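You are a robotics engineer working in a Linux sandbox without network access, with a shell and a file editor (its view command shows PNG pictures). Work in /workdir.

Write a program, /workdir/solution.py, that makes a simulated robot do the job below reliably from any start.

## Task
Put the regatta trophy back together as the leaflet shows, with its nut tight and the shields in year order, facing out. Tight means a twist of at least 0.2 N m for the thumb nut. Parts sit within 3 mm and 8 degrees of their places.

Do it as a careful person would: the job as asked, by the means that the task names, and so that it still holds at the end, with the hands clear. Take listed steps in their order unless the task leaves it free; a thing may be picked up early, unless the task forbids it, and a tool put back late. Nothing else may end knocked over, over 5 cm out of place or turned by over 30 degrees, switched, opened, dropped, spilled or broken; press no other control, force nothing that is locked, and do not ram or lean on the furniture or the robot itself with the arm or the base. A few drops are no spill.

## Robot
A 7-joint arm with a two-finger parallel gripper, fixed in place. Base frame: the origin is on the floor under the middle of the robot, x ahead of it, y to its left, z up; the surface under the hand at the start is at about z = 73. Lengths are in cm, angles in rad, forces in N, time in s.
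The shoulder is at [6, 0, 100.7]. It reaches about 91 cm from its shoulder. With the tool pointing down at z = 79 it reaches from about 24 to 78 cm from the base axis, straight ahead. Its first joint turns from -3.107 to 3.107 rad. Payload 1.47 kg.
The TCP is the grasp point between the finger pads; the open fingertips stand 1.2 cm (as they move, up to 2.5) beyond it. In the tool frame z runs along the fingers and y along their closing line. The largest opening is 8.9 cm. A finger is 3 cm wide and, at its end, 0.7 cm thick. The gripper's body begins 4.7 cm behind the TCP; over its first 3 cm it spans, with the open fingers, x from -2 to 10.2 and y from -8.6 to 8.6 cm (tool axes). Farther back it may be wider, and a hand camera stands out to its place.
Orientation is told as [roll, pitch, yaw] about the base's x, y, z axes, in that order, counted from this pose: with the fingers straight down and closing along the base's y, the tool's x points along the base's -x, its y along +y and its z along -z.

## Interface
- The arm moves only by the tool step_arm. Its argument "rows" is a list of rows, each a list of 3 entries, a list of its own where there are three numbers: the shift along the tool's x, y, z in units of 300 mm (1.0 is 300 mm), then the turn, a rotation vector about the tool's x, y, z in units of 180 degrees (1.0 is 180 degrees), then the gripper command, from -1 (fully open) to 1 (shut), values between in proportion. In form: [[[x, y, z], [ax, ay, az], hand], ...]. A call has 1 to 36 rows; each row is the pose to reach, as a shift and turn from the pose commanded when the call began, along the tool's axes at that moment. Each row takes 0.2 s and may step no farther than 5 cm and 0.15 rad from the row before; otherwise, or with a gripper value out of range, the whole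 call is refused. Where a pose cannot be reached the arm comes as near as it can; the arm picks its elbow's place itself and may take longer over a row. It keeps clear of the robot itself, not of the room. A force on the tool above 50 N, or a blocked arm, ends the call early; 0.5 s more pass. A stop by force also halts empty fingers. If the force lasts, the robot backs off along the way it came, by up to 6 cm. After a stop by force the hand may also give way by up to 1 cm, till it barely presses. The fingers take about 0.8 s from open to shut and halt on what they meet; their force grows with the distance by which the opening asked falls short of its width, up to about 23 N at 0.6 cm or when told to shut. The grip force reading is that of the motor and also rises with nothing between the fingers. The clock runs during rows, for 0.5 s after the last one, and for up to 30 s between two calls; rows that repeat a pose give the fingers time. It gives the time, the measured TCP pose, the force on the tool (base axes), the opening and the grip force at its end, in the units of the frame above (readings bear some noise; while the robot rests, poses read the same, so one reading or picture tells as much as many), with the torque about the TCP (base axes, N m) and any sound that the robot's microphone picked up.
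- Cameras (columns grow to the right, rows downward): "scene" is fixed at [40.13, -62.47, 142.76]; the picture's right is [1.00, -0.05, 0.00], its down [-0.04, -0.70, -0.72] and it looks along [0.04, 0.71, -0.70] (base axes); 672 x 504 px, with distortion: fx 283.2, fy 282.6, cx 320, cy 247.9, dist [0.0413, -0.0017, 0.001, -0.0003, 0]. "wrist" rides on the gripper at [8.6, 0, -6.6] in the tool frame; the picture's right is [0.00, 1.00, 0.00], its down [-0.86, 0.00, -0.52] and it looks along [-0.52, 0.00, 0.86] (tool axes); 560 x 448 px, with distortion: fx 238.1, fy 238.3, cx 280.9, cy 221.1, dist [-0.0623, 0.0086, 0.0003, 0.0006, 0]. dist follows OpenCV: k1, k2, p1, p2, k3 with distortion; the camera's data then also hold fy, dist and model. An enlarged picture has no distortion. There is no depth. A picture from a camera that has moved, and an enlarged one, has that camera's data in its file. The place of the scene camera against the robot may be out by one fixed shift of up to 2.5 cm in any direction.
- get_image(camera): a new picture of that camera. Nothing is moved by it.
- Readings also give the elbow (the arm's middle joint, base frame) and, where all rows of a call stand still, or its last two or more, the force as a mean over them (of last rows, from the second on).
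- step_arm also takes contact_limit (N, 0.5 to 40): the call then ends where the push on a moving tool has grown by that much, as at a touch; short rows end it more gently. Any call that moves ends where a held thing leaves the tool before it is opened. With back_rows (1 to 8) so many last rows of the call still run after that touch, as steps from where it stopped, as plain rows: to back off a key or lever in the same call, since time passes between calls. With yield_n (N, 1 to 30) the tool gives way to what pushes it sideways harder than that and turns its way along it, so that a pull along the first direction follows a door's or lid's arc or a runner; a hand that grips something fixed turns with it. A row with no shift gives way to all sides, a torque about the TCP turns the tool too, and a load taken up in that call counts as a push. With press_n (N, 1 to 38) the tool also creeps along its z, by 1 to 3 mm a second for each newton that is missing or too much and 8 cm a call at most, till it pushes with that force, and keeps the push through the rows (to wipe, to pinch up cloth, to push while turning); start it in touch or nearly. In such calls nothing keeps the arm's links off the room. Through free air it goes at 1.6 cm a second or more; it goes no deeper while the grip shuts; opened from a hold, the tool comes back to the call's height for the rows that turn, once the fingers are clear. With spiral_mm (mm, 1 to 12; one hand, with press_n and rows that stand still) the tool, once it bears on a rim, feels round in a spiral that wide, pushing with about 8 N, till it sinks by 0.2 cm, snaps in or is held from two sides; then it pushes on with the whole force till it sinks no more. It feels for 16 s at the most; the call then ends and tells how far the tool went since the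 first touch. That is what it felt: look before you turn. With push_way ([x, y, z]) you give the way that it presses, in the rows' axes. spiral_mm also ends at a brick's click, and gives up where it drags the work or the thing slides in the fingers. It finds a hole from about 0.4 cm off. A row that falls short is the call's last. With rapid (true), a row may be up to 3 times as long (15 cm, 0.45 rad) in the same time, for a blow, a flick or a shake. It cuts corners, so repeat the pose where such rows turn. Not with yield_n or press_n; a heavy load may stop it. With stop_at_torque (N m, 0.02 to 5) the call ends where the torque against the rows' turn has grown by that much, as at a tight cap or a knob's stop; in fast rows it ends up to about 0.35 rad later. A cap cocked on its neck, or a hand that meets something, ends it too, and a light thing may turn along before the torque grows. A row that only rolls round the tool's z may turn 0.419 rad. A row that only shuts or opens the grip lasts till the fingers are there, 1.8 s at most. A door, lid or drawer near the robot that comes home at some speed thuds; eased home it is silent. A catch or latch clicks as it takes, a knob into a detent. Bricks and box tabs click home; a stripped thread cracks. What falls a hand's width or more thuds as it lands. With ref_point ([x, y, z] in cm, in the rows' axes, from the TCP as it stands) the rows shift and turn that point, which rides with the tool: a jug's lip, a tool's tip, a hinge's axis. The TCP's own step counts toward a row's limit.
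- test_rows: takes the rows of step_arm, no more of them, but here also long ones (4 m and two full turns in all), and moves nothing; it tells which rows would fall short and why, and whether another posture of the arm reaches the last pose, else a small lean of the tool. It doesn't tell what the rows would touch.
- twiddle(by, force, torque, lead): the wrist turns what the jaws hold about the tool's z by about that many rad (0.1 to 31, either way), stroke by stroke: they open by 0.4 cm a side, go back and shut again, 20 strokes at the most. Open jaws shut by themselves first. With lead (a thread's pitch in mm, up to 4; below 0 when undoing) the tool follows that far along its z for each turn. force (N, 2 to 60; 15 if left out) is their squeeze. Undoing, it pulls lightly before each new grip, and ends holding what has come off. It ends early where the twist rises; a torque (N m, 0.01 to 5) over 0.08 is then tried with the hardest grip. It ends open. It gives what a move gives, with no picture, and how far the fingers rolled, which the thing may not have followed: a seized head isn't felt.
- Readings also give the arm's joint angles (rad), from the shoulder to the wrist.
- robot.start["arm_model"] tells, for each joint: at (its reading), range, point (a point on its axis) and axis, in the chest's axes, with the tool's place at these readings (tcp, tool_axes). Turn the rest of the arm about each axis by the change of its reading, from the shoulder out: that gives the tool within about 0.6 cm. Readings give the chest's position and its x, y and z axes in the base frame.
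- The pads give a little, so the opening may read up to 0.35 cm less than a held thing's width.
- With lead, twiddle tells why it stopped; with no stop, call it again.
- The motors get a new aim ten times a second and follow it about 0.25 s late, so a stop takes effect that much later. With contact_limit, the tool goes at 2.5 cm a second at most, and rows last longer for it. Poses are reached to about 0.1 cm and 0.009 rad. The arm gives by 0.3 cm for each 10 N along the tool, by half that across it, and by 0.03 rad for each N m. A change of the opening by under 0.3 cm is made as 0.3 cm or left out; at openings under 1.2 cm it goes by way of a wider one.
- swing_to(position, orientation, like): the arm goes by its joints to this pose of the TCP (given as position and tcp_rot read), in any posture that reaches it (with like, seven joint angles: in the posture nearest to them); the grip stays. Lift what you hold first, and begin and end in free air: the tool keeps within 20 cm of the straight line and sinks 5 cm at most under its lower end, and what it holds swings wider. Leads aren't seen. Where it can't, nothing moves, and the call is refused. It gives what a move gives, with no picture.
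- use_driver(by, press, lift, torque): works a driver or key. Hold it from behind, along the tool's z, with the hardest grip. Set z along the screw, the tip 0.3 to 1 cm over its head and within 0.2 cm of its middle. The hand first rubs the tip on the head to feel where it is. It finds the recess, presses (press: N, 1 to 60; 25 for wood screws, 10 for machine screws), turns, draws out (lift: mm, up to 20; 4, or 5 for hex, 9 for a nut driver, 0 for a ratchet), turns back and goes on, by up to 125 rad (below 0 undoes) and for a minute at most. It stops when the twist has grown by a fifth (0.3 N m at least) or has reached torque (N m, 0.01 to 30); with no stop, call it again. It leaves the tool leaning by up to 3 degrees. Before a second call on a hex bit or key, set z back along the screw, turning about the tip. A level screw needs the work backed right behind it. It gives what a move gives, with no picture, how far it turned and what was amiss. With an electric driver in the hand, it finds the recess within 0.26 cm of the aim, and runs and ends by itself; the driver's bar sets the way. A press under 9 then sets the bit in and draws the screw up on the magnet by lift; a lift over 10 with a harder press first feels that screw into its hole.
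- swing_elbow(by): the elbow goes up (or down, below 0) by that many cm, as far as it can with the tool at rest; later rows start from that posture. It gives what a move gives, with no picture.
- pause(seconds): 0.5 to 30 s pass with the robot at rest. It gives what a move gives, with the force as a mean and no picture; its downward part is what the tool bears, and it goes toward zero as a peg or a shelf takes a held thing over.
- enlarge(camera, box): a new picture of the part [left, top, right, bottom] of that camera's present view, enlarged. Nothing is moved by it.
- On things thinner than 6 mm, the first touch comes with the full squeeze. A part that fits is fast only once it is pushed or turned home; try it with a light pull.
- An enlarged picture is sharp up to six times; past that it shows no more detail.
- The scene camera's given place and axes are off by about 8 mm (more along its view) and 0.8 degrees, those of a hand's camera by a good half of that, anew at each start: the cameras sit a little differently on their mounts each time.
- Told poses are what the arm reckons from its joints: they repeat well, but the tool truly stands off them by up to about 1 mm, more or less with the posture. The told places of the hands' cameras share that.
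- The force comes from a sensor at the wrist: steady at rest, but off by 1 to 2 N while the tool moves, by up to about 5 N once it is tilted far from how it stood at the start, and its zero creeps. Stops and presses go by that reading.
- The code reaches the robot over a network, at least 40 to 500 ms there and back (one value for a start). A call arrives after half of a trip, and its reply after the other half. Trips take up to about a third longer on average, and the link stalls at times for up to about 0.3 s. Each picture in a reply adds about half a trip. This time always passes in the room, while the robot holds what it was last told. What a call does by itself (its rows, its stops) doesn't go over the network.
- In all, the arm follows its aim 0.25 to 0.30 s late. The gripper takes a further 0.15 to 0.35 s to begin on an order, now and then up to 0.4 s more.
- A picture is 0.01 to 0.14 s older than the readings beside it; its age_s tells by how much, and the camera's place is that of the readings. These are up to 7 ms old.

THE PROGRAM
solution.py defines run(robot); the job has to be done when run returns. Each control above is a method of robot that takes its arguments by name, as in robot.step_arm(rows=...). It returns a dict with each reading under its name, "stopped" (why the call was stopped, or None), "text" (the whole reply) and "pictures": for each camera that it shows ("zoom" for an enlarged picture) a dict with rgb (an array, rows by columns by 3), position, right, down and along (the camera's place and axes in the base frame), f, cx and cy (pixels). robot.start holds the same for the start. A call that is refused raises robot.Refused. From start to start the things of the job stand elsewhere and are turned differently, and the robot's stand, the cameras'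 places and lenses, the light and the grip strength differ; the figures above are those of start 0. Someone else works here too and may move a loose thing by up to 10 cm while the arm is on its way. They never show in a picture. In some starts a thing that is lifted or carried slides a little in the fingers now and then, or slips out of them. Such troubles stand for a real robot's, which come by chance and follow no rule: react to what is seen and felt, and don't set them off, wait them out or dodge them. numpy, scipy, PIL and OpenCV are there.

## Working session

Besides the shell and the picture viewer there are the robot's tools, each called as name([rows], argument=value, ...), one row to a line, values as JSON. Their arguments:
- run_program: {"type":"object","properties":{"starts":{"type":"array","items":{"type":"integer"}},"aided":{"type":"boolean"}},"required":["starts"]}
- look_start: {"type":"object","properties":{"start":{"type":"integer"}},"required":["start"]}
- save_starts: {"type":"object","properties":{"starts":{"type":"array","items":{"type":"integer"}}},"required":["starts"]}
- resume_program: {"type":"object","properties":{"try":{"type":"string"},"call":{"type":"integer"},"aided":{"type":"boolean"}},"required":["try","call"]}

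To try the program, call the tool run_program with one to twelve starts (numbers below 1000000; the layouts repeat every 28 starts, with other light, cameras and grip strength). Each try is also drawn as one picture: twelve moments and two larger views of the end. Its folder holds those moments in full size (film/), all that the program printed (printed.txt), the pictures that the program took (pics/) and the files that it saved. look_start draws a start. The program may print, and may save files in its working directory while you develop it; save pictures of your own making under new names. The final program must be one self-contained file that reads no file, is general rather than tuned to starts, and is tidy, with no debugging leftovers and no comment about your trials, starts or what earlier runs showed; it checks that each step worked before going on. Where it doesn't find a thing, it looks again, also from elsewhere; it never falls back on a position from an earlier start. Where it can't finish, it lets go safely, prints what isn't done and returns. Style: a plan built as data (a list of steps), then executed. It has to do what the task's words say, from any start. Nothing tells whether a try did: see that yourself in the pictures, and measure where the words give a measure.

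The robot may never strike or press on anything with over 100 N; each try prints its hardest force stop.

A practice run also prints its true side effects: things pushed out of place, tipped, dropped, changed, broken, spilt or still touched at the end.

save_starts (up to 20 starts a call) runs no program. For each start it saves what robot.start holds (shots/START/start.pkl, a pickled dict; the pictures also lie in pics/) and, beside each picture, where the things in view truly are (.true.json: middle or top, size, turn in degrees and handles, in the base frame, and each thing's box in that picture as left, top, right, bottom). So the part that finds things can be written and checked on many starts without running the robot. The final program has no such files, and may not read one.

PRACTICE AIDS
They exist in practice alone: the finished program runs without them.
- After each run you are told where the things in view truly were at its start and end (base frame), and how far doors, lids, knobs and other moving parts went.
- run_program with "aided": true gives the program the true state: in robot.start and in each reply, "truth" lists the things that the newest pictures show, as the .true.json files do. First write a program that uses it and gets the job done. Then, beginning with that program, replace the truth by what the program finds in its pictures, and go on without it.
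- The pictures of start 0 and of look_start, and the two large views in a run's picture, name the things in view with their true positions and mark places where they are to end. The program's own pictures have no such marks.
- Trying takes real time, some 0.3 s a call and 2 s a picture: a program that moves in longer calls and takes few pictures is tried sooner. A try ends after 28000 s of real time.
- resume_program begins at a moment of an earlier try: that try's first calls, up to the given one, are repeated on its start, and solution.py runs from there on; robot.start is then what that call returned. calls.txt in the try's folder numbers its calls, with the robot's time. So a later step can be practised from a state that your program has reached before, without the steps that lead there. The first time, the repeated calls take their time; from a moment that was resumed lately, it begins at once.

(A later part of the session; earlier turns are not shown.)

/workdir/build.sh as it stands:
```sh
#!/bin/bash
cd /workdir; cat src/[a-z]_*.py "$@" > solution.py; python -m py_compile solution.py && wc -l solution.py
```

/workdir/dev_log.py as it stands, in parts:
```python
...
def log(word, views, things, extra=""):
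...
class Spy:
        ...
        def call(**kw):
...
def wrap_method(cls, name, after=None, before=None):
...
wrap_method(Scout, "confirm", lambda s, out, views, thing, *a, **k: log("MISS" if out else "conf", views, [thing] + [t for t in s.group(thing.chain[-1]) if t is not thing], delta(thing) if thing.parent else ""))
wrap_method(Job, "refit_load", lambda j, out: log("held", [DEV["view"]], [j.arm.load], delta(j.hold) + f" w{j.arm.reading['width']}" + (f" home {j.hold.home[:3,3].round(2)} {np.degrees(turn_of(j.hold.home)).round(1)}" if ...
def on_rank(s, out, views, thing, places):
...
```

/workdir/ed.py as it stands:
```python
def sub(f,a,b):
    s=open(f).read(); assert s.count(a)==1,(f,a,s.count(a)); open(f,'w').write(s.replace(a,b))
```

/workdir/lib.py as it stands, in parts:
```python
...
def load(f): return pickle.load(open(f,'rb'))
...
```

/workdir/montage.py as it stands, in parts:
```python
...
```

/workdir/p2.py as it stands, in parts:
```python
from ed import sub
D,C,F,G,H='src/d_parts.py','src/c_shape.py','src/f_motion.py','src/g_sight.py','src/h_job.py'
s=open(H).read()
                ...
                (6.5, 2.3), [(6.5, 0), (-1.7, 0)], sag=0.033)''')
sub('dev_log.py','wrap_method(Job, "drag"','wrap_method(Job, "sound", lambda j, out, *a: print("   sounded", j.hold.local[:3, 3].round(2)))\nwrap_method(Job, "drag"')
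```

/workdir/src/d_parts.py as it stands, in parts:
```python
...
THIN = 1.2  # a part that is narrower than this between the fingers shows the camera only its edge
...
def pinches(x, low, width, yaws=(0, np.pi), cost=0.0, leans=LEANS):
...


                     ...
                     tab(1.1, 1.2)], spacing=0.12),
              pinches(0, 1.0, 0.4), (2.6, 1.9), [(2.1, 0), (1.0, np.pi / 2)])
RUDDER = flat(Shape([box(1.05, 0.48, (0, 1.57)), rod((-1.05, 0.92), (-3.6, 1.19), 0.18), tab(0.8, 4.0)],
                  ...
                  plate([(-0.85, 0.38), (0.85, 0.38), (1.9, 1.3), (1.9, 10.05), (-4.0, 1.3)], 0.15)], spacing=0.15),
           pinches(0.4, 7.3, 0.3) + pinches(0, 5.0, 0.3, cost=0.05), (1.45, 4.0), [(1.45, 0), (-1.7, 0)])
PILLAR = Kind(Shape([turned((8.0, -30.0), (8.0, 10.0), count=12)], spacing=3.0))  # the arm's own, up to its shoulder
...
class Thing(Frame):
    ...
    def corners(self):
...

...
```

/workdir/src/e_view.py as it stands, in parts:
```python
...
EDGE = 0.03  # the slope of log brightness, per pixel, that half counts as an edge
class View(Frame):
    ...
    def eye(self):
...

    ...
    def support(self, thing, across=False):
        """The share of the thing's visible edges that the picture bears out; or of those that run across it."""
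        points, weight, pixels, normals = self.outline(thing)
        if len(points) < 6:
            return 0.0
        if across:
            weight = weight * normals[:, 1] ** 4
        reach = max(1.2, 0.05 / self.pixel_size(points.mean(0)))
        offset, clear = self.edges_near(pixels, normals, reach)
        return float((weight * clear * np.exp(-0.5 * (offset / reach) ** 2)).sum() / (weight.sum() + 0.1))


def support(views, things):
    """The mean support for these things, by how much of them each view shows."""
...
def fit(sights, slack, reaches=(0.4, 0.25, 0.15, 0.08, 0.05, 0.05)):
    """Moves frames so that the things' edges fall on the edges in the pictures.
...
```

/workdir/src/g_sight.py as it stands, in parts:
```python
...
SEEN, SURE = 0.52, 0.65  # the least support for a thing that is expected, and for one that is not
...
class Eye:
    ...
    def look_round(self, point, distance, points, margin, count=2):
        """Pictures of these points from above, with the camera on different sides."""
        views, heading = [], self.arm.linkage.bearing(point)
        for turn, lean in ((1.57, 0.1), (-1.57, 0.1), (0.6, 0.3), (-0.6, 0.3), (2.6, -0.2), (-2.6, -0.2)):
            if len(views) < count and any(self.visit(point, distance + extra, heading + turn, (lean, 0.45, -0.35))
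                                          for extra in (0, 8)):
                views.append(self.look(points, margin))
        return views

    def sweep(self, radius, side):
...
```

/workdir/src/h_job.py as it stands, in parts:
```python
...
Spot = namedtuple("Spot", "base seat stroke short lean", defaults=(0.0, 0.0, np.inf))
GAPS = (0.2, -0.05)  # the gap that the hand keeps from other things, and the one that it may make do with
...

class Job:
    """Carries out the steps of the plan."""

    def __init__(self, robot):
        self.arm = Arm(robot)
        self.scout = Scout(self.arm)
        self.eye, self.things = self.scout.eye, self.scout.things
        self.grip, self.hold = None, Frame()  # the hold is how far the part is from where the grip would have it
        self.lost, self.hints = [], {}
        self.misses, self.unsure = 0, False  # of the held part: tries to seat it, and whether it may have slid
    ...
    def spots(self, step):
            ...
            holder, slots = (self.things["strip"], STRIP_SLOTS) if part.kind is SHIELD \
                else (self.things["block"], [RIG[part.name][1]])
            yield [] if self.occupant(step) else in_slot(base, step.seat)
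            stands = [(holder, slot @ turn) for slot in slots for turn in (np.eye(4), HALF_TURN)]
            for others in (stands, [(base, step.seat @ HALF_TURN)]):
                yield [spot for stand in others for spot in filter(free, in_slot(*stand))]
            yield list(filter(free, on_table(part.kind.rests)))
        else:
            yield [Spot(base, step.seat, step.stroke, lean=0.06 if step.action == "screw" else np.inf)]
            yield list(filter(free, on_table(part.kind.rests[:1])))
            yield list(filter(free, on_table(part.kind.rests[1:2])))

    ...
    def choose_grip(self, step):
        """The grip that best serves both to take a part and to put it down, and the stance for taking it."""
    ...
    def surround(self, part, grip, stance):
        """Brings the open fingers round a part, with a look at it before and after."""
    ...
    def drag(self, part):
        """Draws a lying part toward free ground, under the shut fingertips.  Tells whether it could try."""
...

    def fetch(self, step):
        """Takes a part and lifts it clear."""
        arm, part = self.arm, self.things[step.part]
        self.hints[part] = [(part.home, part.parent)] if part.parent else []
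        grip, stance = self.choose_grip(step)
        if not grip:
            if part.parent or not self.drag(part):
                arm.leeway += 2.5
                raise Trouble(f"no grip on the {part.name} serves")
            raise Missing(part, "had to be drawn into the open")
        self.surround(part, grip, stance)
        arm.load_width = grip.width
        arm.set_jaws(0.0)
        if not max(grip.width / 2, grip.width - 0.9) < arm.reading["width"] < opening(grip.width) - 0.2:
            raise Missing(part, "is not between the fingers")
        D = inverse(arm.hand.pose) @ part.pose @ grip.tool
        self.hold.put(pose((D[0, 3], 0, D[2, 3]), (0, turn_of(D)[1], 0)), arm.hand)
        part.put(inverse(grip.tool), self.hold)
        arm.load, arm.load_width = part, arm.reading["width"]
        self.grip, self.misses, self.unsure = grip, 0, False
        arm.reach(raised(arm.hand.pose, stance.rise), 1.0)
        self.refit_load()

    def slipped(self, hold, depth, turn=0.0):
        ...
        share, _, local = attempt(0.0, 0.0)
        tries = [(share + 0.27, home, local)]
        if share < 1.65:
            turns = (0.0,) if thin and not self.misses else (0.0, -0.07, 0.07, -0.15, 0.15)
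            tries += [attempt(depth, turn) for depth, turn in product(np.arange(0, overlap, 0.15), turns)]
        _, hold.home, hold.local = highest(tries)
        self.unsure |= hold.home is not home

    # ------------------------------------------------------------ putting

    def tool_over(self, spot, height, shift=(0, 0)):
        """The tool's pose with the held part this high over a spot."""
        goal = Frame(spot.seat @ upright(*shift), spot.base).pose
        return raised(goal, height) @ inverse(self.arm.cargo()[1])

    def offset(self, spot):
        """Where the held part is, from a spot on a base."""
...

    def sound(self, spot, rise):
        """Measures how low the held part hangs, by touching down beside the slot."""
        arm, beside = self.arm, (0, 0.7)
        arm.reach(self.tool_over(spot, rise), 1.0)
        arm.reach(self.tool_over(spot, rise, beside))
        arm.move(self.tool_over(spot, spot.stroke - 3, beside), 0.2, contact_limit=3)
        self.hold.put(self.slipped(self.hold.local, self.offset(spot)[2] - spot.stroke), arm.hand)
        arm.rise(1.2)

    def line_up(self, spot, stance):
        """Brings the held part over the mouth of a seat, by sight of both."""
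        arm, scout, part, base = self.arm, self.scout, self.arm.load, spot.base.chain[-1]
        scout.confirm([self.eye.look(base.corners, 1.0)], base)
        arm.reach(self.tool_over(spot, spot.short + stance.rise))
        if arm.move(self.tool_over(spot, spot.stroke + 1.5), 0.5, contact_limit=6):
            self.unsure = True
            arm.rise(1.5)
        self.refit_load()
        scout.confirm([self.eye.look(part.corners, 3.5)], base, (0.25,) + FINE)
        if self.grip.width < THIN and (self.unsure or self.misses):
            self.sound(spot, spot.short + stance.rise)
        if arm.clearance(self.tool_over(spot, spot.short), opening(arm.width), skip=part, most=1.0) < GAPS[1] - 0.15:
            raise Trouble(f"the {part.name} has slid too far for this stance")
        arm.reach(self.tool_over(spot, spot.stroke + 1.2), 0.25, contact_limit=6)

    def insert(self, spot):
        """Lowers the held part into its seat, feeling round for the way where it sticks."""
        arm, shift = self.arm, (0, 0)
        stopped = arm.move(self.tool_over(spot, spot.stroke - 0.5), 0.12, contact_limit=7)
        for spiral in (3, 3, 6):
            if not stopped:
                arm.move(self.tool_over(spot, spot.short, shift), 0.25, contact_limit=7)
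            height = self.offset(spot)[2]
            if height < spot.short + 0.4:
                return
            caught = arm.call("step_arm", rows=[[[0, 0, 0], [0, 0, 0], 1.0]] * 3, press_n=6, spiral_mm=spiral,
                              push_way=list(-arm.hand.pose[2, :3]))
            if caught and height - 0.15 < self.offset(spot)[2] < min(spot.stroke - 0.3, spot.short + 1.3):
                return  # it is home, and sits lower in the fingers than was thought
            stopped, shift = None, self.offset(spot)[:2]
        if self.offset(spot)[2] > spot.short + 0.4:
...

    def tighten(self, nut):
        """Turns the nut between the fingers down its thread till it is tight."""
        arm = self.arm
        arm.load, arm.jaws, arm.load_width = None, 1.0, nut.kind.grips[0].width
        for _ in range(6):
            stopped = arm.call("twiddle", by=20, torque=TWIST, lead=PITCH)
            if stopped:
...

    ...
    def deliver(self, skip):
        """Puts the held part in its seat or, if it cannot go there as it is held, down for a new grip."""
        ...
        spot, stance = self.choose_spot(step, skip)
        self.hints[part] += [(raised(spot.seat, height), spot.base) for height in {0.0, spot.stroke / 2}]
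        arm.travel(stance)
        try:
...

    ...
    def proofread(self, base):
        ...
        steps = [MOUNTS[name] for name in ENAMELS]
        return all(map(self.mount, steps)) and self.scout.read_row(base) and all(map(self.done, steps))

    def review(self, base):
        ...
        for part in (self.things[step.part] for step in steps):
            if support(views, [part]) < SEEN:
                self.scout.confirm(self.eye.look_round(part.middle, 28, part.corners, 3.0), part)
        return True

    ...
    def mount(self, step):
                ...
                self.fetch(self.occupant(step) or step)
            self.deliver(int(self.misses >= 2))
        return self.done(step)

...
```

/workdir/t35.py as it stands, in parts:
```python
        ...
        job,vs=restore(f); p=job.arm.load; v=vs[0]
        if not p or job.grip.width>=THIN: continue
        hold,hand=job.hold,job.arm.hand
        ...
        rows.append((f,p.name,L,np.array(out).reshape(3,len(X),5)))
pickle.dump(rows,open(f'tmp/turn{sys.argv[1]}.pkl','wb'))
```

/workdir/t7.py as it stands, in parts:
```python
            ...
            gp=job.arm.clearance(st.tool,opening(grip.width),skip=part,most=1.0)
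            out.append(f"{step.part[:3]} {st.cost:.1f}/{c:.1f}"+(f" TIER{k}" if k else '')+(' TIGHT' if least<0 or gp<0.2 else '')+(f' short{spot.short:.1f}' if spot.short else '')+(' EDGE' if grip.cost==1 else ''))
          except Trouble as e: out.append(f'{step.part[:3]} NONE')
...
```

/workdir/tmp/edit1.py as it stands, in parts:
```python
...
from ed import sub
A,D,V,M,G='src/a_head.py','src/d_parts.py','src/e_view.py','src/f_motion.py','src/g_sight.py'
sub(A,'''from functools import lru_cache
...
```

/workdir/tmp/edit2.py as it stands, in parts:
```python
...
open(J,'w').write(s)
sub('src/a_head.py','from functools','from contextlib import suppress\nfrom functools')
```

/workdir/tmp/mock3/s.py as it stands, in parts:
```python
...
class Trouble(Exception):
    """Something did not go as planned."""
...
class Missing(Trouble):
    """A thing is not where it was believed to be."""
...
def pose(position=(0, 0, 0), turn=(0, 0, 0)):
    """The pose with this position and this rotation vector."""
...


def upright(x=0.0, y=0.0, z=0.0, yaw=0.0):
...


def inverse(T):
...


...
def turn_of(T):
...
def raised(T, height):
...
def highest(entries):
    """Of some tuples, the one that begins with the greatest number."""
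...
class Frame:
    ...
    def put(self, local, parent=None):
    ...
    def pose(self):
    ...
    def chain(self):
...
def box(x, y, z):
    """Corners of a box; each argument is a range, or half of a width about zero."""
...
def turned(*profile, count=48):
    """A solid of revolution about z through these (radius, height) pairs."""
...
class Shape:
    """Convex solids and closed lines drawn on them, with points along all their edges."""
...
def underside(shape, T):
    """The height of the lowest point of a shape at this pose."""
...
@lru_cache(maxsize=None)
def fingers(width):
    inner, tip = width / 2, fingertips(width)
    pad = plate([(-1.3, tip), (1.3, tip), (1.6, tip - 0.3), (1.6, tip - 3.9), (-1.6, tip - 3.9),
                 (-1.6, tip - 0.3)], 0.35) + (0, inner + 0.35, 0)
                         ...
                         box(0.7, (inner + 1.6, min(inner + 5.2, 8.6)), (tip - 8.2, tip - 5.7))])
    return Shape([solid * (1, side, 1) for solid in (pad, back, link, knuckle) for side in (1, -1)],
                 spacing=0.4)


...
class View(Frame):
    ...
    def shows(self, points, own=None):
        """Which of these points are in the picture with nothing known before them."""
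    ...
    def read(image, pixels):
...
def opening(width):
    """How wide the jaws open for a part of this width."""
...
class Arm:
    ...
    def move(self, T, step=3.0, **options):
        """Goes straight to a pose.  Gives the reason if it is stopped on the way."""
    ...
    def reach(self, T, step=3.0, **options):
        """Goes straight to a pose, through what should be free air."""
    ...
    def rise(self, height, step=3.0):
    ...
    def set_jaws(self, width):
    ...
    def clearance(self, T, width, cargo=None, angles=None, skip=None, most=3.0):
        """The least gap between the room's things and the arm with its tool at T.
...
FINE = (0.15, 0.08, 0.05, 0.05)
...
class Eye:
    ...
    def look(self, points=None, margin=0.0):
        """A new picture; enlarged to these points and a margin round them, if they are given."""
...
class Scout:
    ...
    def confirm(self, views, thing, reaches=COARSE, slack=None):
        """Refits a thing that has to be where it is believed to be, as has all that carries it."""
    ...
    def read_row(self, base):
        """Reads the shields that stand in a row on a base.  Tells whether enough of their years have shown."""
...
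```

View /workdir/tmp/m.png

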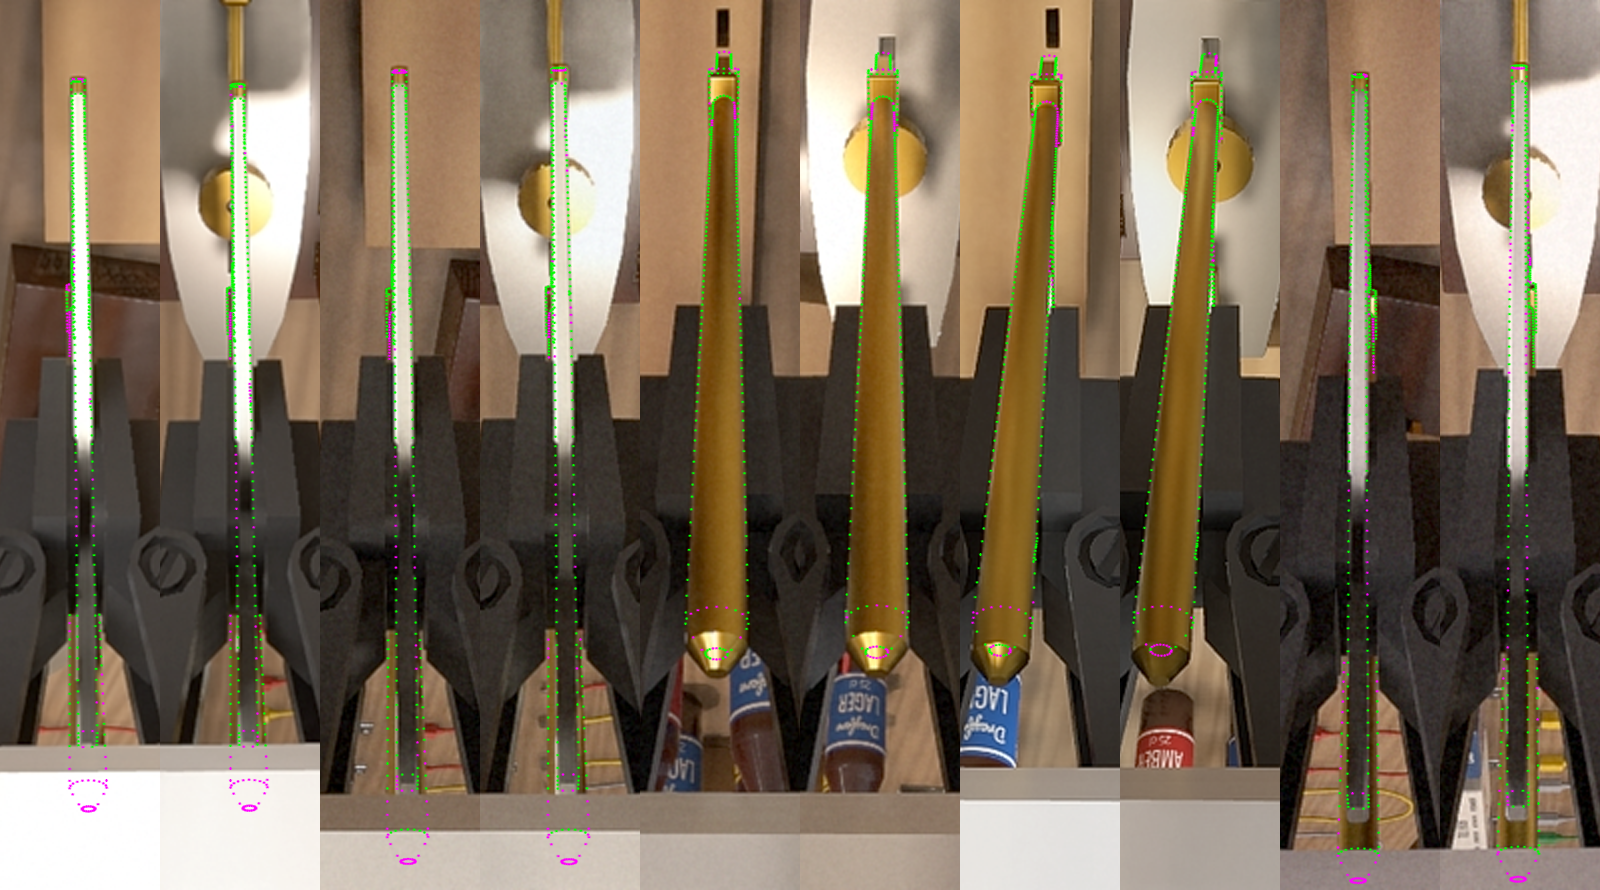

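```bash
cd /workdir && python - <<'E'
from ed import sub
sub('src/a_head.py','''def fingers(width):
    inner, tip''','''def fingers(width):
    """The fingers at this opening, and the palm."""
    inner, tip''')
sub('src/a_head.py','''    return Shape([solid * (1, side, 1) for solid in (pad, back, link, knuckle) for side in (1, -1)],
                 spacing=0.4)''','''    return Shape([solid * (1, side, 1) for solid in (pad, back, link, knuckle) for side in (1, -1)]
                 + [box(2.1, 4.8, (-7.0, -4.7))], spacing=0.4)''') if 'def fingers' in open('src/a_head.py').read() else None
E
grep -n "def fingers" src/*
```

```text
src/d_parts.py:9:def fingers(width):Traceback (most recent call last):
  File "<stdin>", line 2, in <module>
  File "/workdir/ed.py", line 2, in sub
    s=open(f).read(); assert s.count(a)==1,(f,a,s.count(a)); open(f,'w').write(s.replace(a,b))
                             ^^^^^^^^^^^^^
AssertionError: ('src/a_head.py', 'def fingers(width):\n    inner, tip', 0)
```

```bash
cd /workdir && python - <<'E'
from ed import sub
sub('src/d_parts.py','''def fingers(width):
    inner, tip''','''def fingers(width):
    """The fingers at this opening, and the palm."""
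    inner, tip''')
sub('src/d_parts.py','''    return Shape([solid * (1, side, 1) for solid in (pad, back, link, knuckle) for side in (1, -1)],
                 spacing=0.4)''','''    return Shape([solid * (1, side, 1) for solid in (pad, back, link, knuckle) for side in (1, -1)]
                 + [box(2.1, 4.8, (-7.0, -4.7))], spacing=0.4)''')
E
sed -i "s/if not p or job.grip.width>=THIN: continue/if not p or job.grip.width>=THIN or 'shield' in p.name: continue/; s#tmp/turn{#tmp/turnb{#" t35.py
(python t35.py 0 & python t35.py 1; wait)
cat > t36.py <<'E'
from lib import *
rows=[r for r in load('tmp/turn0.pkl')+load('tmp/turn1.pkl') if 'shield' in r[1]]+load('tmp/turnb0.pkl')+load('tmp/turnb1.pkl')
for name,rule in {'sum':lambda L:L[...,0]+L[...,1],'c3':lambda L:L[...,0]*L[...,2]/(L[...,2]+3)+L[...,1],'c8':lambda L:L[...,0]*L[...,2]/(L[...,2]+8)+L[...,1],'mass':lambda L:L[...,0]*L[...,2]/L[...,2].max()+L[...,1]}.items():
    print(name)
    for kind in ('shield','rudder','mainsail','jib'):
        R=[r for r in rows if kind in r[1]]; out=[]
        for dz in (0,1,2):
            ok=lambda r:np.abs(np.arange(-20,21)*0.1/r[2])<0.25
            e=np.array([r[3][dz][(rule(r[3][dz])-9*~ok(r)).argmax(),4] for r in R]); out.append(f'{(abs(e)<0.35).sum()}/{len(e)}')
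        print('  ',kind,out,np.median([r[3][1][20,2] for r in R]).round(1))
E
python t36.py
```

```text
sum
   shield ['107/111', '105/111', '95/111'] 31.8
   rudder ['17/17', '17/17', '12/17'] 47.2
   mainsail ['17/18', '17/18', '17/18'] 17.0
   jib ['14/15', '15/15', '14/15'] 11.1
c3
   shield ['107/111', '108/111', '103/111'] 31.8
   rudder ['17/17', '17/17', '12/17'] 47.2
   mainsail ['17/18', '17/18', '17/18'] 17.0
   jib ['14/15', '15/15', '14/15'] 11.1
c8
   shield ['106/111', '108/111', '105/111'] 31.8
   rudder ['17/17', '17/17', '12/17'] 47.2
   mainsail ['17/18', '18/18', '16/18'] 17.0
   jib ['14/15', '15/15', '14/15'] 11.1
mass
   shield ['106/111', '108/111', '105/111'] 31.8
   rudder ['17/17', '17/17', '12/17'] 47.2
   mainsail ['17/18', '18/18', '14/18'] 17.0
   jib ['14/15', '15/15', '14/15'] 11.1
```

```bash
cd /workdir && cat > t38.py <<'E'
from lib import *
rows=[r for r in load('tmp/turn0.pkl')+load('tmp/turn1.pkl') if 'shield' in r[1]]+load('tmp/turnb0.pkl')+load('tmp/turnb1.pkl')
rule=lambda L:L[...,0]*L[...,2]/(L[...,2]+2)+L[...,1]
for kind in ('shield','rudder','mainsail','jib'):
    R=[r for r in rows if kind in r[1]]
    print(kind,'true',np.percentile([rule(r[3][1])[20] for r in R],[0,10,25,50,90]).round(2),'turned 0.5',np.percentile([rule(r[3][1])[k] for r in R for k in (15,25)],[10,50,75,90,100]).round(2))
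E
python t38.py; cat t29.py | head -20
```

```text
shield true [1.36 1.56 1.62 1.71 1.77] turned 0.5 [1.11 1.28 1.39 1.49 1.75]
rudder true [1.45 1.54 1.62 1.68 1.74] turned 0.5 [1.14 1.29 1.42 1.46 1.53]
mainsail true [1.18 1.22 1.24 1.29 1.42] turned 0.5 [1.01 1.16 1.23 1.29 1.37]
jib true [1.42 1.53 1.56 1.64 1.77] turned 0.5 [0.99 1.17 1.34 1.38 1.56]
from lib import *
ims=[]
for a in sys.argv[2:]:
    s,n=a.split(':'); f=glob.glob(f'runs/{int(sys.argv[1]):03d}_start{s}/{int(n):03d}_*.pkl')[0]; job,vs=restore(f); v=vs[-1]
    word=os.path.basename(f)[:-4].split('_')[2]; p=[t for t in job.things.values() if t.name.split()[0]==word][0]
    print(a,p.name,p.middle.round(2),p.pose[2,:3].round(2),round(np.degrees(yaw_of(p.pose))),[(t['centre'],t.get('yaw'),t.get('tilt')) for t in v.truth or [] if 'centre' in t and np.linalg.norm(t['centre']-p.middle)<4])
    ims.append(draw(v,[p]))
montage(ims,min(3,len(ims)),'tmp/m.png')
```

```bash
cd /workdir && python - <<'E'
from ed import sub
J='src/h_job.py'
sub(J,'''            yield [Spot(base, step.seat, step.stroke, lean=0.06 if step.action == "screw" else np.inf)]
''','''            yield [Spot(base, step.seat, step.stroke, short, 0.06 if step.action == "screw" else np.inf)
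                   for short in (0.0, 0.25)]
''')
s=open(J).read()
a=s.index('    def fetch(self, step):'); b=s.index('    # ------------------------------------------------------------ putting')
s=s[:a]+'''    def grasp(self, part, grip):
        """Shuts the fingers on a part, and takes it as the arm's load."""
        arm = self.arm
        arm.load_width = grip.width
        arm.set_jaws(0.0)
        if not max(grip.width / 2, grip.width - 0.9) < arm.reading["width"] < opening(grip.width) - 0.2:
            raise Missing(part, "is not between the fingers")
        D = inverse(arm.hand.pose) @ part.pose @ grip.tool
        self.hold.put(pose((D[0, 3], 0, D[2, 3]), (0, turn_of(D)[1], 0)), arm.hand)
        part.put(inverse(grip.tool), self.hold)
        arm.load, arm.load_width, self.grip = part, arm.reading["width"], grip

    def fetch(self, step):
        """Takes a part and lifts it clear."""
        arm, part = self.arm, self.things[step.part]
        self.hints[part] = mishaps(Spot(part.parent, part.home, step.stroke)) if part.parent else []
        grip, stance = self.choose_grip(step)
        if not grip:
            if part.parent or not self.drag(part):
                arm.leeway += 2.5
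                raise Trouble(f"no grip on the {part.name} serves")
            raise Missing(part, "had to be drawn into the open")
        self.surround(part, grip, stance)
        self.grasp(part, grip)
        self.misses, self.unsure = 0, False
        arm.reach(raised(arm.hand.pose, stance.rise), 1.0)
        self.refit_load(self.slides())

    # ------------------------------------------------------------ holding

    def overlap(self):
        """How far the held part reaches up between the fingers."""
        return self.arm.load.corners[:, 2].max() - underside(fingers(self.arm.width), self.arm.hand.pose)

    def slipped(self, depth, turn=0.0):
        """The hold, if the part had slid down and turned between the fingers."""
        return pose(-depth * self.arm.hand.pose[2, :3] * (1, 0, 1), (0, turn, 0)) @ self.hold.local

    def slides(self):
        """The holds that the part may have slid into, as far as sight alone can tell them apart."""
        turns = (0.0,) if self.grip.width < THIN else (0.0, -0.07, 0.07, -0.15, 0.15)
        return [self.slipped(depth, turn) for depth, turn in product(np.arange(0, self.overlap(), 0.15), turns)]

    def tilts(self):
        """The holds that the part may have turned into, if its foot is as low as it is believed to be."""
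        part, hand = self.arm.load, self.arm.hand.pose
        foot = underside(part.shape, part.pose)
        return [self.slipped(underside(part.shape, hand @ self.slipped(0.0, turn) @ part.local) - foot, turn)
                for turn in np.arange(-0.25, 0.25, 0.1 / np.linalg.norm(hand[2, 3] - foot))]

    def refit_load(self, others, doubt=0.27):
        """Finds by sight how the part sits in the fingers: as it did, or beyond doubt in another of these holds."""
        arm, part, hold = self.arm, self.arm.load, self.hold
        view, slack = self.eye.look(part.corners, 1.5), self.grip.slack

        def attempt(home):
            hold.put(home, arm.hand)
            fit([(view, part)], {hold: slack}, FINE[1:] if self.grip.width < THIN else (2.5 * slack[0],) + FINE)
            return view.support(part) + view.support(part, across=True), home, hold.local

        share, home, local = attempt(hold.home)
        _, hold.home, hold.local = highest([(share + doubt, home, local), *map(attempt, others * (share < 1.65))])
        self.unsure |= hold.home is not home

'''+s[b:]
a=s.index('    def sound(self, spot, rise):'); b=s.index('    def tighten(self, nut):')
s=s[:a]+'''    def sound(self, spot, rise):
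        """Finds by touch, beside the slot, how low the held part hangs, and then by sight how it is turned.

        A part that has all but left the fingers is gripped anew while it stands on its foot there.
        """
        arm, part, grip = self.arm, self.arm.load, self.grip
        beside = max((0, 0.75), (0, -0.75), key=lambda shift: arm.clearance(
            self.tool_over(spot, spot.stroke, shift), arm.width, skip=part))
        arm.reach(self.tool_over(spot, rise), 1.0)
        arm.reach(self.tool_over(spot, rise, beside))
        arm.move(self.tool_over(spot, spot.stroke - 3, beside), 0.2, contact_limit=3)
        self.hold.put(self.slipped(self.offset(spot)[2] - spot.stroke), arm.hand)
        if self.overlap() < 1.0:
            arm.load = None
            part.put(part.pose)
            arm.set_jaws(grip.width + 0.85)
            arm.move(part.pose @ grip.tool, 0.3, contact_limit=4)
            self.grasp(part, grip)
        arm.rise(1.2)
        self.refit_load(self.tilts(), 0.05)

    def line_up(self, spot, stance):
        """Brings the held part over the mouth of a seat, by sight of both."""
        arm, scout, part, base = self.arm, self.scout, self.arm.load, spot.base.chain[-1]
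        scout.confirm([self.eye.look(base.corners, 1.0)], base)
        arm.reach(self.tool_over(spot, spot.short + stance.rise))
        if arm.move(self.tool_over(spot, spot.stroke + 1.5), 0.5, contact_limit=6):
            self.unsure = True
            arm.rise(1.5)
        self.refit_load(self.slides())
        scout.confirm([self.eye.look(part.corners, 3.5)], base, (0.25,) + FINE)
        if self.grip.width < THIN and (self.unsure or self.misses):
            self.sound(spot, spot.short + stance.rise)
        if arm.clearance(self.tool_over(spot, spot.short), opening(arm.width), skip=part, most=1.0) < GAPS[1] - 0.15:
            raise Trouble(f"the {part.name} has slid too far for this stance")
        arm.reach(self.tool_over(spot, spot.stroke + 1.2), 0.25, contact_limit=6)

    def insert(self, spot):
        """Lowers the held part into its seat, feeling round for the way where it sticks."""
        arm, shift = self.arm, (0, 0)
        stopped = arm.move(self.tool_over(spot, spot.stroke - 0.5), 0.12, contact_limit=7)
        for _ in range(4):
            if not stopped:
                arm.move(self.tool_over(spot, spot.short, shift), 0.25, contact_limit=7)
            before = self.offset(spot)[2]
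            if before < spot.short + 0.4:
                return
            caught = arm.call("step_arm", rows=[[[0, 0, 0], [0, 0, 0], 1.0]] * 3, press_n=6,
                              spiral_mm=min(3 + self.misses, 6), push_way=list(-arm.hand.pose[2, :3]))
            stopped, (*shift, height) = None, self.offset(spot)
            if caught and before - 0.15 < height < min(spot.stroke - 0.3, spot.short + 1.3):
                return  # it is home, and sits lower in the fingers than was thought
            if height < -0.7 or not caught and height > before - 0.7 and height > spot.short + 0.4:
                break
        raise Trouble(f"the {arm.load.name} does not go in")

'''+s[b:]
open(J,'w').write(s)
sub(J,'''        self.hints[part] += [(raised(spot.seat, height), spot.base) for height in {0.0, spot.stroke / 2}]
''','''        self.hints[part] += mishaps(spot)
''')
sub(J,'''                self.refit_load()
                arm.move(self.tool_over(spot, -0.3)''','''                self.refit_load(self.slides())
                arm.move(self.tool_over(spot, -0.3)''')
sub(J,'''class Job:
''','''def mishaps(spot):
    """The places in which a part may end if it is lost at a spot: in it, half way in, or leaning in its mouth."""
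    leaning = [pose((0, 0, -0.4), (lean, 0, 0)) @ upright(z=spot.stroke) for lean in (-0.3, 0.3)]
    ways = [np.eye(4), upright(z=spot.stroke / 2), *leaning] if spot.base else [np.eye(4)]
    return [(spot.seat @ way, spot.base) for way in ways]


class Job:
''')
sub(J,'''        return all(map(self.mount, steps)) and self.scout.read_row(base) and all(map(self.done, steps))
''','''        if all(map(self.mount, steps)):
            self.scout.read_row(base)
        return all(map(self.done, steps))
''')
sub(J,'self.deliver(int(self.misses >= 2))','self.deliver(int(self.misses % 4 == 3))')
sub('src/e_view.py','''/ (weight.sum() + 0.1))


def support''','''/ (weight.sum() + 0.1 + 2 * across))


def support''')
D='src/d_parts.py'
sub(D,'pinches(0, 1.0, 0.4), (2.6, 1.9)','pinches(0, 0.5, 0.4) + pinches(0, 1.0, 0.4, cost=0.2), (2.6, 1.9)')
sub(D,'''           pinches(0.4, 7.3, 0.3) + pinches(0, 5.0, 0.3, cost=0.05), (1.45, 4.0), [(1.45, 0), (-1.7, 0)])''',
'''           pinches(-0.2, 3.8, 0.3) + pinches(0, 5.0, 0.3, cost=0.1) + pinches(0.4, 7.3, 0.3, cost=0.5),
           (1.45, 4.0), [(1.45, 0), (-1.7, 0)])''')
sub('dev_log.py','wrap_method(Job, "refit_load", lambda j, out: log(','wrap_method(Job, "refit_load", lambda j, out, *a: log(')
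sub('t7.py',"+(' EDGE' if grip.cost==1 else '')","+(f' G{grip.cost}' if grip.cost else '')")
E
(python t7.py 0 > tmp/f0.txt & python t7.py 1 > tmp/f1.txt; wait); sort -n tmp/f0.txt tmp/f1.txt | sed 's/ [a-z]\{3\} 0\.[0-9]\/0\.[0-9]\( [a-z0-9]\)/ .\1/g; s/ [a-z]\{3\} 0\.[0-9]\/0\.[0-9]\( [a-z0-9]\)/ .\1/g'
```

```text
0  . whi 0.0/0.0 . yel 0.0/0.0 . rou 0.6/1.1 bel 0.6/1.1 . sea 0.0/0.0 . thu 0.0/0.1 . mai 0.1/0.0 . 38
1  . whi 0.0/0.0 . yel 0.0/0.0 . rou 0.6/1.1 bel 0.7/1.1 . sea 0.0/0.0 . thu 0.1/0.1 . . jib 0.6/1.3 G0.1 37
2  . whi 0.0/0.0 . yel 0.0/0.0 . rou 0.7/1.1 bel 0.6/1.1 . sea 0.0/0.0 . thu 0.0/0.1 . mai 0.1/0.0 . 36
3  . whi 0.0/0.0 . yel 0.0/0.0 . rou 0.6/1.1 bel 0.6/1.1 . sea 0.0/0.0 . thu 0.1/0.1 . mai 0.1/0.0 . 35
4  blu 0.8/1.1 . red 0.0/0.0 . . rou 0.7/1.1 bel 0.6/1.1 . sea 0.0/0.0 . thu 0.0/0.1 . mai 0.1/0.0 . 38
5  . whi 0.0/0.0 . yel 0.0/0.0 . rou 0.6/1.1 bel 0.6/1.1 . sea 0.0/0.0 . thu 0.0/0.1 . mai 0.1/0.0 . 33
6  . whi 0.0/0.0 . yel 0.0/0.0 . rou 0.6/1.1 bel 0.6/1.1 . sea 0.0/0.0 . thu 0.0/0.1 . mai 0.1/0.0 . 33
7  . whi 0.0/0.0 . yel 0.0/0.0 . rou 0.6/1.1 bel 0.6/1.1 . sea 0.0/0.0 . thu 0.0/0.1 . mai 0.1/0.0 . 37
8  . whi 0.0/0.0 . yel 0.0/0.0 . rou 0.7/1.1 bel 0.6/1.1 . sea 0.0/0.0 . thu 0.0/0.1 . mai 0.2/0.3 . 33
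9  . whi 0.0/0.0 . yel 0.0/0.0 . rou 0.6/1.1 bel 0.7/1.1 . sea 0.3/0.3 . thu 0.0/0.1 . mai 0.1/0.0 . 40
10  . whi 0.0/0.0 . yel 0.0/0.0 . rou 0.7/1.1 bel 0.6/1.1 . sea 0.0/0.0 . thu 0.0/0.1 . . jib 0.8/1.5 30
11  . whi 0.0/0.0 . yel 0.0/0.0 . rou 0.7/1.1 bel 0.6/1.1 . sea 0.0/0.0 . thu 0.3/0.1 . mai 0.1/0.0 . 39
12  . whi 0.0/0.0 . yel 0.0/0.0 . rou 0.6/1.1 bel 0.6/1.1 . sea 0.0/0.0 . thu 0.5/0.5 TIER1 . mai 0.1/0.0 . 36
13  . whi 0.0/0.0 . yel 0.0/0.0 . rou 0.6/1.1 bel 0.8/1.2 . sea 0.0/0.0 . thu 0.0/0.1 . mai 0.1/0.0 . 32
14  . whi 0.0/0.0 . yel 0.0/0.0 . rou 0.7/1.1 bel 0.6/1.1 . sea 0.0/0.0 . thu 0.0/0.1 . mai 0.1/0.0 . 35
15  . whi 0.0/0.0 . yel 0.0/0.0 . rou 0.6/1.1 bel 0.7/1.1 . sea 0.1/0.0 . thu 0.1/0.1 . mai 0.1/0.0 . 38
16  . whi 0.0/0.0 . yel 0.0/0.0 . rou 0.6/1.1 bel 0.6/1.1 . sea 0.0/0.0 . thu 0.0/0.1 . mai 0.1/0.0 . 32
17  . whi 0.0/0.0 . yel 0.0/0.0 . rou 0.6/1.1 bel 0.7/1.1 . sea 0.0/0.0 . thu 0.3/0.3 TIER1 . mai 0.1/0.0 . 38
18  . whi 0.0/0.0 . yel 0.0/0.2 . rou 0.6/1.1 bel 0.6/1.1 . sea 0.3/0.3 . thu 0.0/0.1 . mai 0.1/0.5 . 35
19  . whi 0.0/0.0 . yel 0.0/0.0 . rou 0.6/1.1 bel 0.6/1.1 . sea 0.5/0.5 . thu 0.0/0.1 . mai 0.1/0.0 . 33
20  . whi 0.0/0.0 . yel 0.0/0.0 . rou 0.6/1.1 bel 0.6/1.1 . sea 0.0/0.0 . thu 0.0/0.1 . mai 0.1/0.0 . 32
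21  . whi 0.0/0.0 . yel 0.0/0.0 . rou 0.6/1.1 bel 0.6/1.1 . sea 0.0/0.0 . thu 0.0/0.1 . mai 0.1/0.0 . 33
22  . whi 0.0/0.0 . yel 0.0/0.0 . rou 0.7/1.1 bel 0.7/1.1 . sea 0.0/0.0 . thu 0.0/0.1 . . jib 0.0/0.5 G0.5 41
23  blu 0.7/1.3 . red 0.0/0.0 . . rou 0.7/1.1 bel 0.6/1.1 . sea 0.0/0.0 . thu 0.0/0.1 . mai 0.1/0.0 . 35
24  . whi 0.0/0.0 . yel 0.0/0.0 . rou 0.6/1.1 bel 0.6/1.1 . sea 0.0/0.0 . thu 0.3/0.3 TIER1 . mai 0.1/0.0 . 34
25  . whi 0.0/0.0 . yel 0.0/0.0 . rou 0.6/1.1 bel 0.6/1.1 . sea 0.0/0.0 . thu 0.3/0.3 TIER1 . mai 0.1/0.0 . 35
26  . whi 0.0/0.0 . yel 0.0/0.0 . rou 0.7/1.1 bel 0.7/1.1 . sea 0.0/0.0 . thu 0.3/0.3 TIER1 . mai 0.1/0.0 . 41
27  . whi 0.0/0.0 . yel 0.0/0.0 . rou 0.6/1.1 bel 0.6/1.1 . sea 0.0/0.0 . thu 0.0/0.1 . mai 0.1/0.0 . 34
```

```bash
cd /workdir && grep -n "def grasp\|def tilts\|def mishaps\|def sound\|misses % 4" src/h_job.py && grep -c NONE tmp/f0.txt tmp/f1.txt; cat > dev_slide.py <<'E'


# ---- stress: thin parts are gripped too high or turned, and the program is not told
import zlib
RNG = {}
plain_grasp, plain_fetch, plain_refit = Job.grasp, Job.fetch, Job.refit_load
def slid_grasp(self, part, grip):
    arm = self.arm
    if not RNG.pop("armed", False) or grip.width > THIN: return plain_grasp(self, part, grip)
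    rng = RNG.setdefault("rng", np.random.default_rng(zlib.crc32(str(arm.robot.start["position"]).encode() + str(self.things["plinth"].pose[:2, 3].round()).encode())))
    over = part.corners[:, 2].max() - underside(fingers(grip.width), arm.hand.pose)
    if rng.random() < 0.45: depth, turn = min(over - rng.uniform(0.25, 0.9), rng.uniform(1.8, 2.8)), 0.0
    else: depth, turn = rng.uniform(0.3, 0.7), rng.choice([-1, 1]) * rng.uniform(0.04, 0.17)
    was = arm.hand.pose
    arm.move(raised(was @ pose(turn=(0, turn, 0)), depth), 0.3, contact_limit=4)
    print(f"  ## faked slide {depth:.2f} turn {np.degrees(turn):.1f} overlap left {over - depth:.2f}; true hold", (inverse(arm.hand.pose) @ was)[:3, 3].round(2), round(-np.degrees(turn), 1))
    part.put(arm.hand.pose @ inverse(was) @ part.pose)
    plain_grasp(self, part, grip)
    RNG["skip"] = rng.random() < 0.7
def slid_fetch(self, step):
    RNG["armed"] = step.part not in RNG.setdefault("did", set()); RNG["did"].add(step.part)
    plain_fetch(self, step)
def slid_refit(self, *a):
    if not RNG.pop("skip", False): plain_refit(self, *a)
Job.grasp, Job.fetch, Job.refit_load = slid_grasp, slid_fetch, slid_refit
E
./build.sh dev_log.py dev_slide.py && timeout 500 python mock.py 18 2>&1 | grep "##\|trying\|Stop\|together\|Not done\|Error\|line " | cut -c1-120 | tail -25
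```

```text
50:def mishaps(spot):
211:    def grasp(self, part, grip):
254:    def tilts(self):
286:    def sound(self, spot, rise):
448:            self.deliver(int(self.misses % 4 == 3))
tmp/f0.txt:0
tmp/f1.txt:0
1932 solution.py
## seated yellow shield [-0.01 -0.02 -0.  ]
## seated green shield [ 0.02 -0.03  0.01]
## seated round tier [0.   0.01 0.01]
## seated bell foot [0.   0.01 0.01]
## seated column [-0.01 -0.01  0.01]
## seated sea disc [-0.01  0.01  0.03]
## seated hull [ 0.01 -0.    0.02]
## seated thumb nut [-0.   -0.03  0.7 ]
## seated rudder [0.01 0.01 0.03]
## seated mainsail [-0.06  0.01  0.01]
## seated jib [-0.06  0.   -0.04]
the blue shield is not where it was; trying again
the blue shield is not where it was; trying again
the blue shield is not where it was; trying again
the blue shield is not where it was; trying again
the blue shield is not where it was; trying again
the blue shield is not where it was; trying again
the blue shield is not where it was; trying again
the blue shield is not where it was; trying again
the blue shield is not where it was; trying again
the blue shield is not where it was; trying again
the blue shield is not where it was; trying again
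the blue shield is not where it was; trying again
Stopping: too many attempts to review the plinth have failed.
Not done: blue shield.
```

```bash
cd /workdir && ls tmp/mock18 | grep -v pkl | tail -42 | head -14 | tr '\n' ' '; timeout 500 python mock.py 18 > tmp/mock18.txt 2>&1; grep -n "faked\|sounded" tmp/mock18.txt | head -6; awk '/seated jib/{f=1} f' tmp/mock18.txt | head -14 | cut -c1-200
```

```text
131_MISS_blue.jpg 132_rank_blue.jpg 133_rank_blue.jpg 134_rank_blue.jpg 135_conf_plinth.jpg 136_MISS_blue.jpg 137_rank_blue.jpg 138_rank_blue.jpg 139_rank_blue.jpg 140_conf_plinth.jpg 141_MISS_blue.jpg 142_rank_blue.jpg 143_rank_blue.jpg 144_rank_blue.jpg ## seated jib [-0.06  0.   -0.04]
  114_conf_jib c 490 [0.87, 0.89] [0.03 0.   0.09] [0.2 0.3 0.2]
  115_conf_plinth c 498 [0.95] 
  116_MISS_blue c 508 [0.0, 0.0] [0. 0. 0.] [0. 0. 0.]
the blue shield is not where it was; trying again
  117_rank_blue c 521 [0.76] [(0.36, 56.0, 36.4, 73.2, (-0.0), None), (0.36, 56.0, 36.3, 73.2, (-0.0), None), (0.36, 53.9, 36.8, 73.2, (-0.0), None)]
  single_out blue shield False [57.4 49.2 77.1] [-0.    0.3   0.96]
  118_rank_blue c 544 [0.74, 0.92] [(0.79, 57.1, 49.0, 77.0, (1.0), 'plinth'), (0.7, 57.1, 49.0, 76.4, (1.0), 'plinth'), (0.54, 53.7, 35.3, 76.6, (-0.0), None)]
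  119_rank_blue c 554 [0.96, 0.82] [(1.01, 57.1, 49.0, 76.4, (1.0), 'plinth'), (1.0, 57.1, 49.0, 76.9, (1.0), 'plinth'), (0.55, 57.4, 49.2, 77.1, (1.0), 'plinth')]
  single_out blue shield True [57.1 49.  76.5] [-0.  0.  1.]
  120_conf_plinth c 561 [0.95] 
  121_MISS_blue c 571 [0.0, 0.0] [0. 0. 0.] [0. 0. 0.]
the blue shield is not where it was; trying again
  122_rank_blue c 584 [0.76] [(0.36, 56.0, 36.4, 73.2, (-0.0), None), (0.36, 56.0, 36.4, 73.2, (-0.0), None), (0.36, 53.9, 36.8, 73.2, (-0.0), None)]
```

```bash
cd /workdir && python - <<'E'
from ed import sub
sub('src/g_sight.py','''        """Pictures of these points from above, with the camera on different sides."""''','''        """Pictures from above that show these points, with the camera on different sides."""''')
sub('src/g_sight.py','''                views.append(self.look(points, margin))
        return views
''','''                view = self.look(points, margin)
                views += [view] * bool(view.shows(points).mean() > 0.1)
        return views
''')
sub('src/h_job.py','''            if support(views, [part]) < SEEN:
                self.scout.confirm(self.eye.look_round(part.middle, 28, part.corners, 3.0), part)
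''','''            close = support(views, [part]) < SEEN and self.eye.look_round(part.middle, 28, part.corners, 3.0)
            if close:
                self.scout.confirm(close, part)
''')
E
timeout 500 python mock.py 18 > tmp/mock18.txt 2>&1; awk '/seated jib/{f=1} f' tmp/mock18.txt | head -8 | cut -c1-160; ./build.sh dev_log.py dev_slide.py
```

```text
## seated jib [-0.06  0.   -0.04]
  114_conf_jib c 490 [0.87, 0.89] [0.03 0.   0.09] [0.2 0.3 0.2]
  115_conf_plinth c 498 [0.95] 
  116_conf_blue c 512 [0.96, 0.95] [-0.    0.01  0.  ] [ 0.2  0.  -0. ]
  117_conf_white c 528 [0.96, 0.76] [-0.01  0.    0.  ] [0.2 0.1 0. ]
  118_conf_yellow c 537 [0.96, 0.96] [-0.02  0.01  0.  ] [ 0.2 -0.2  0. ]
The trophy is together.
END c 537 t 385 cpu 142
1934 solution.py
```

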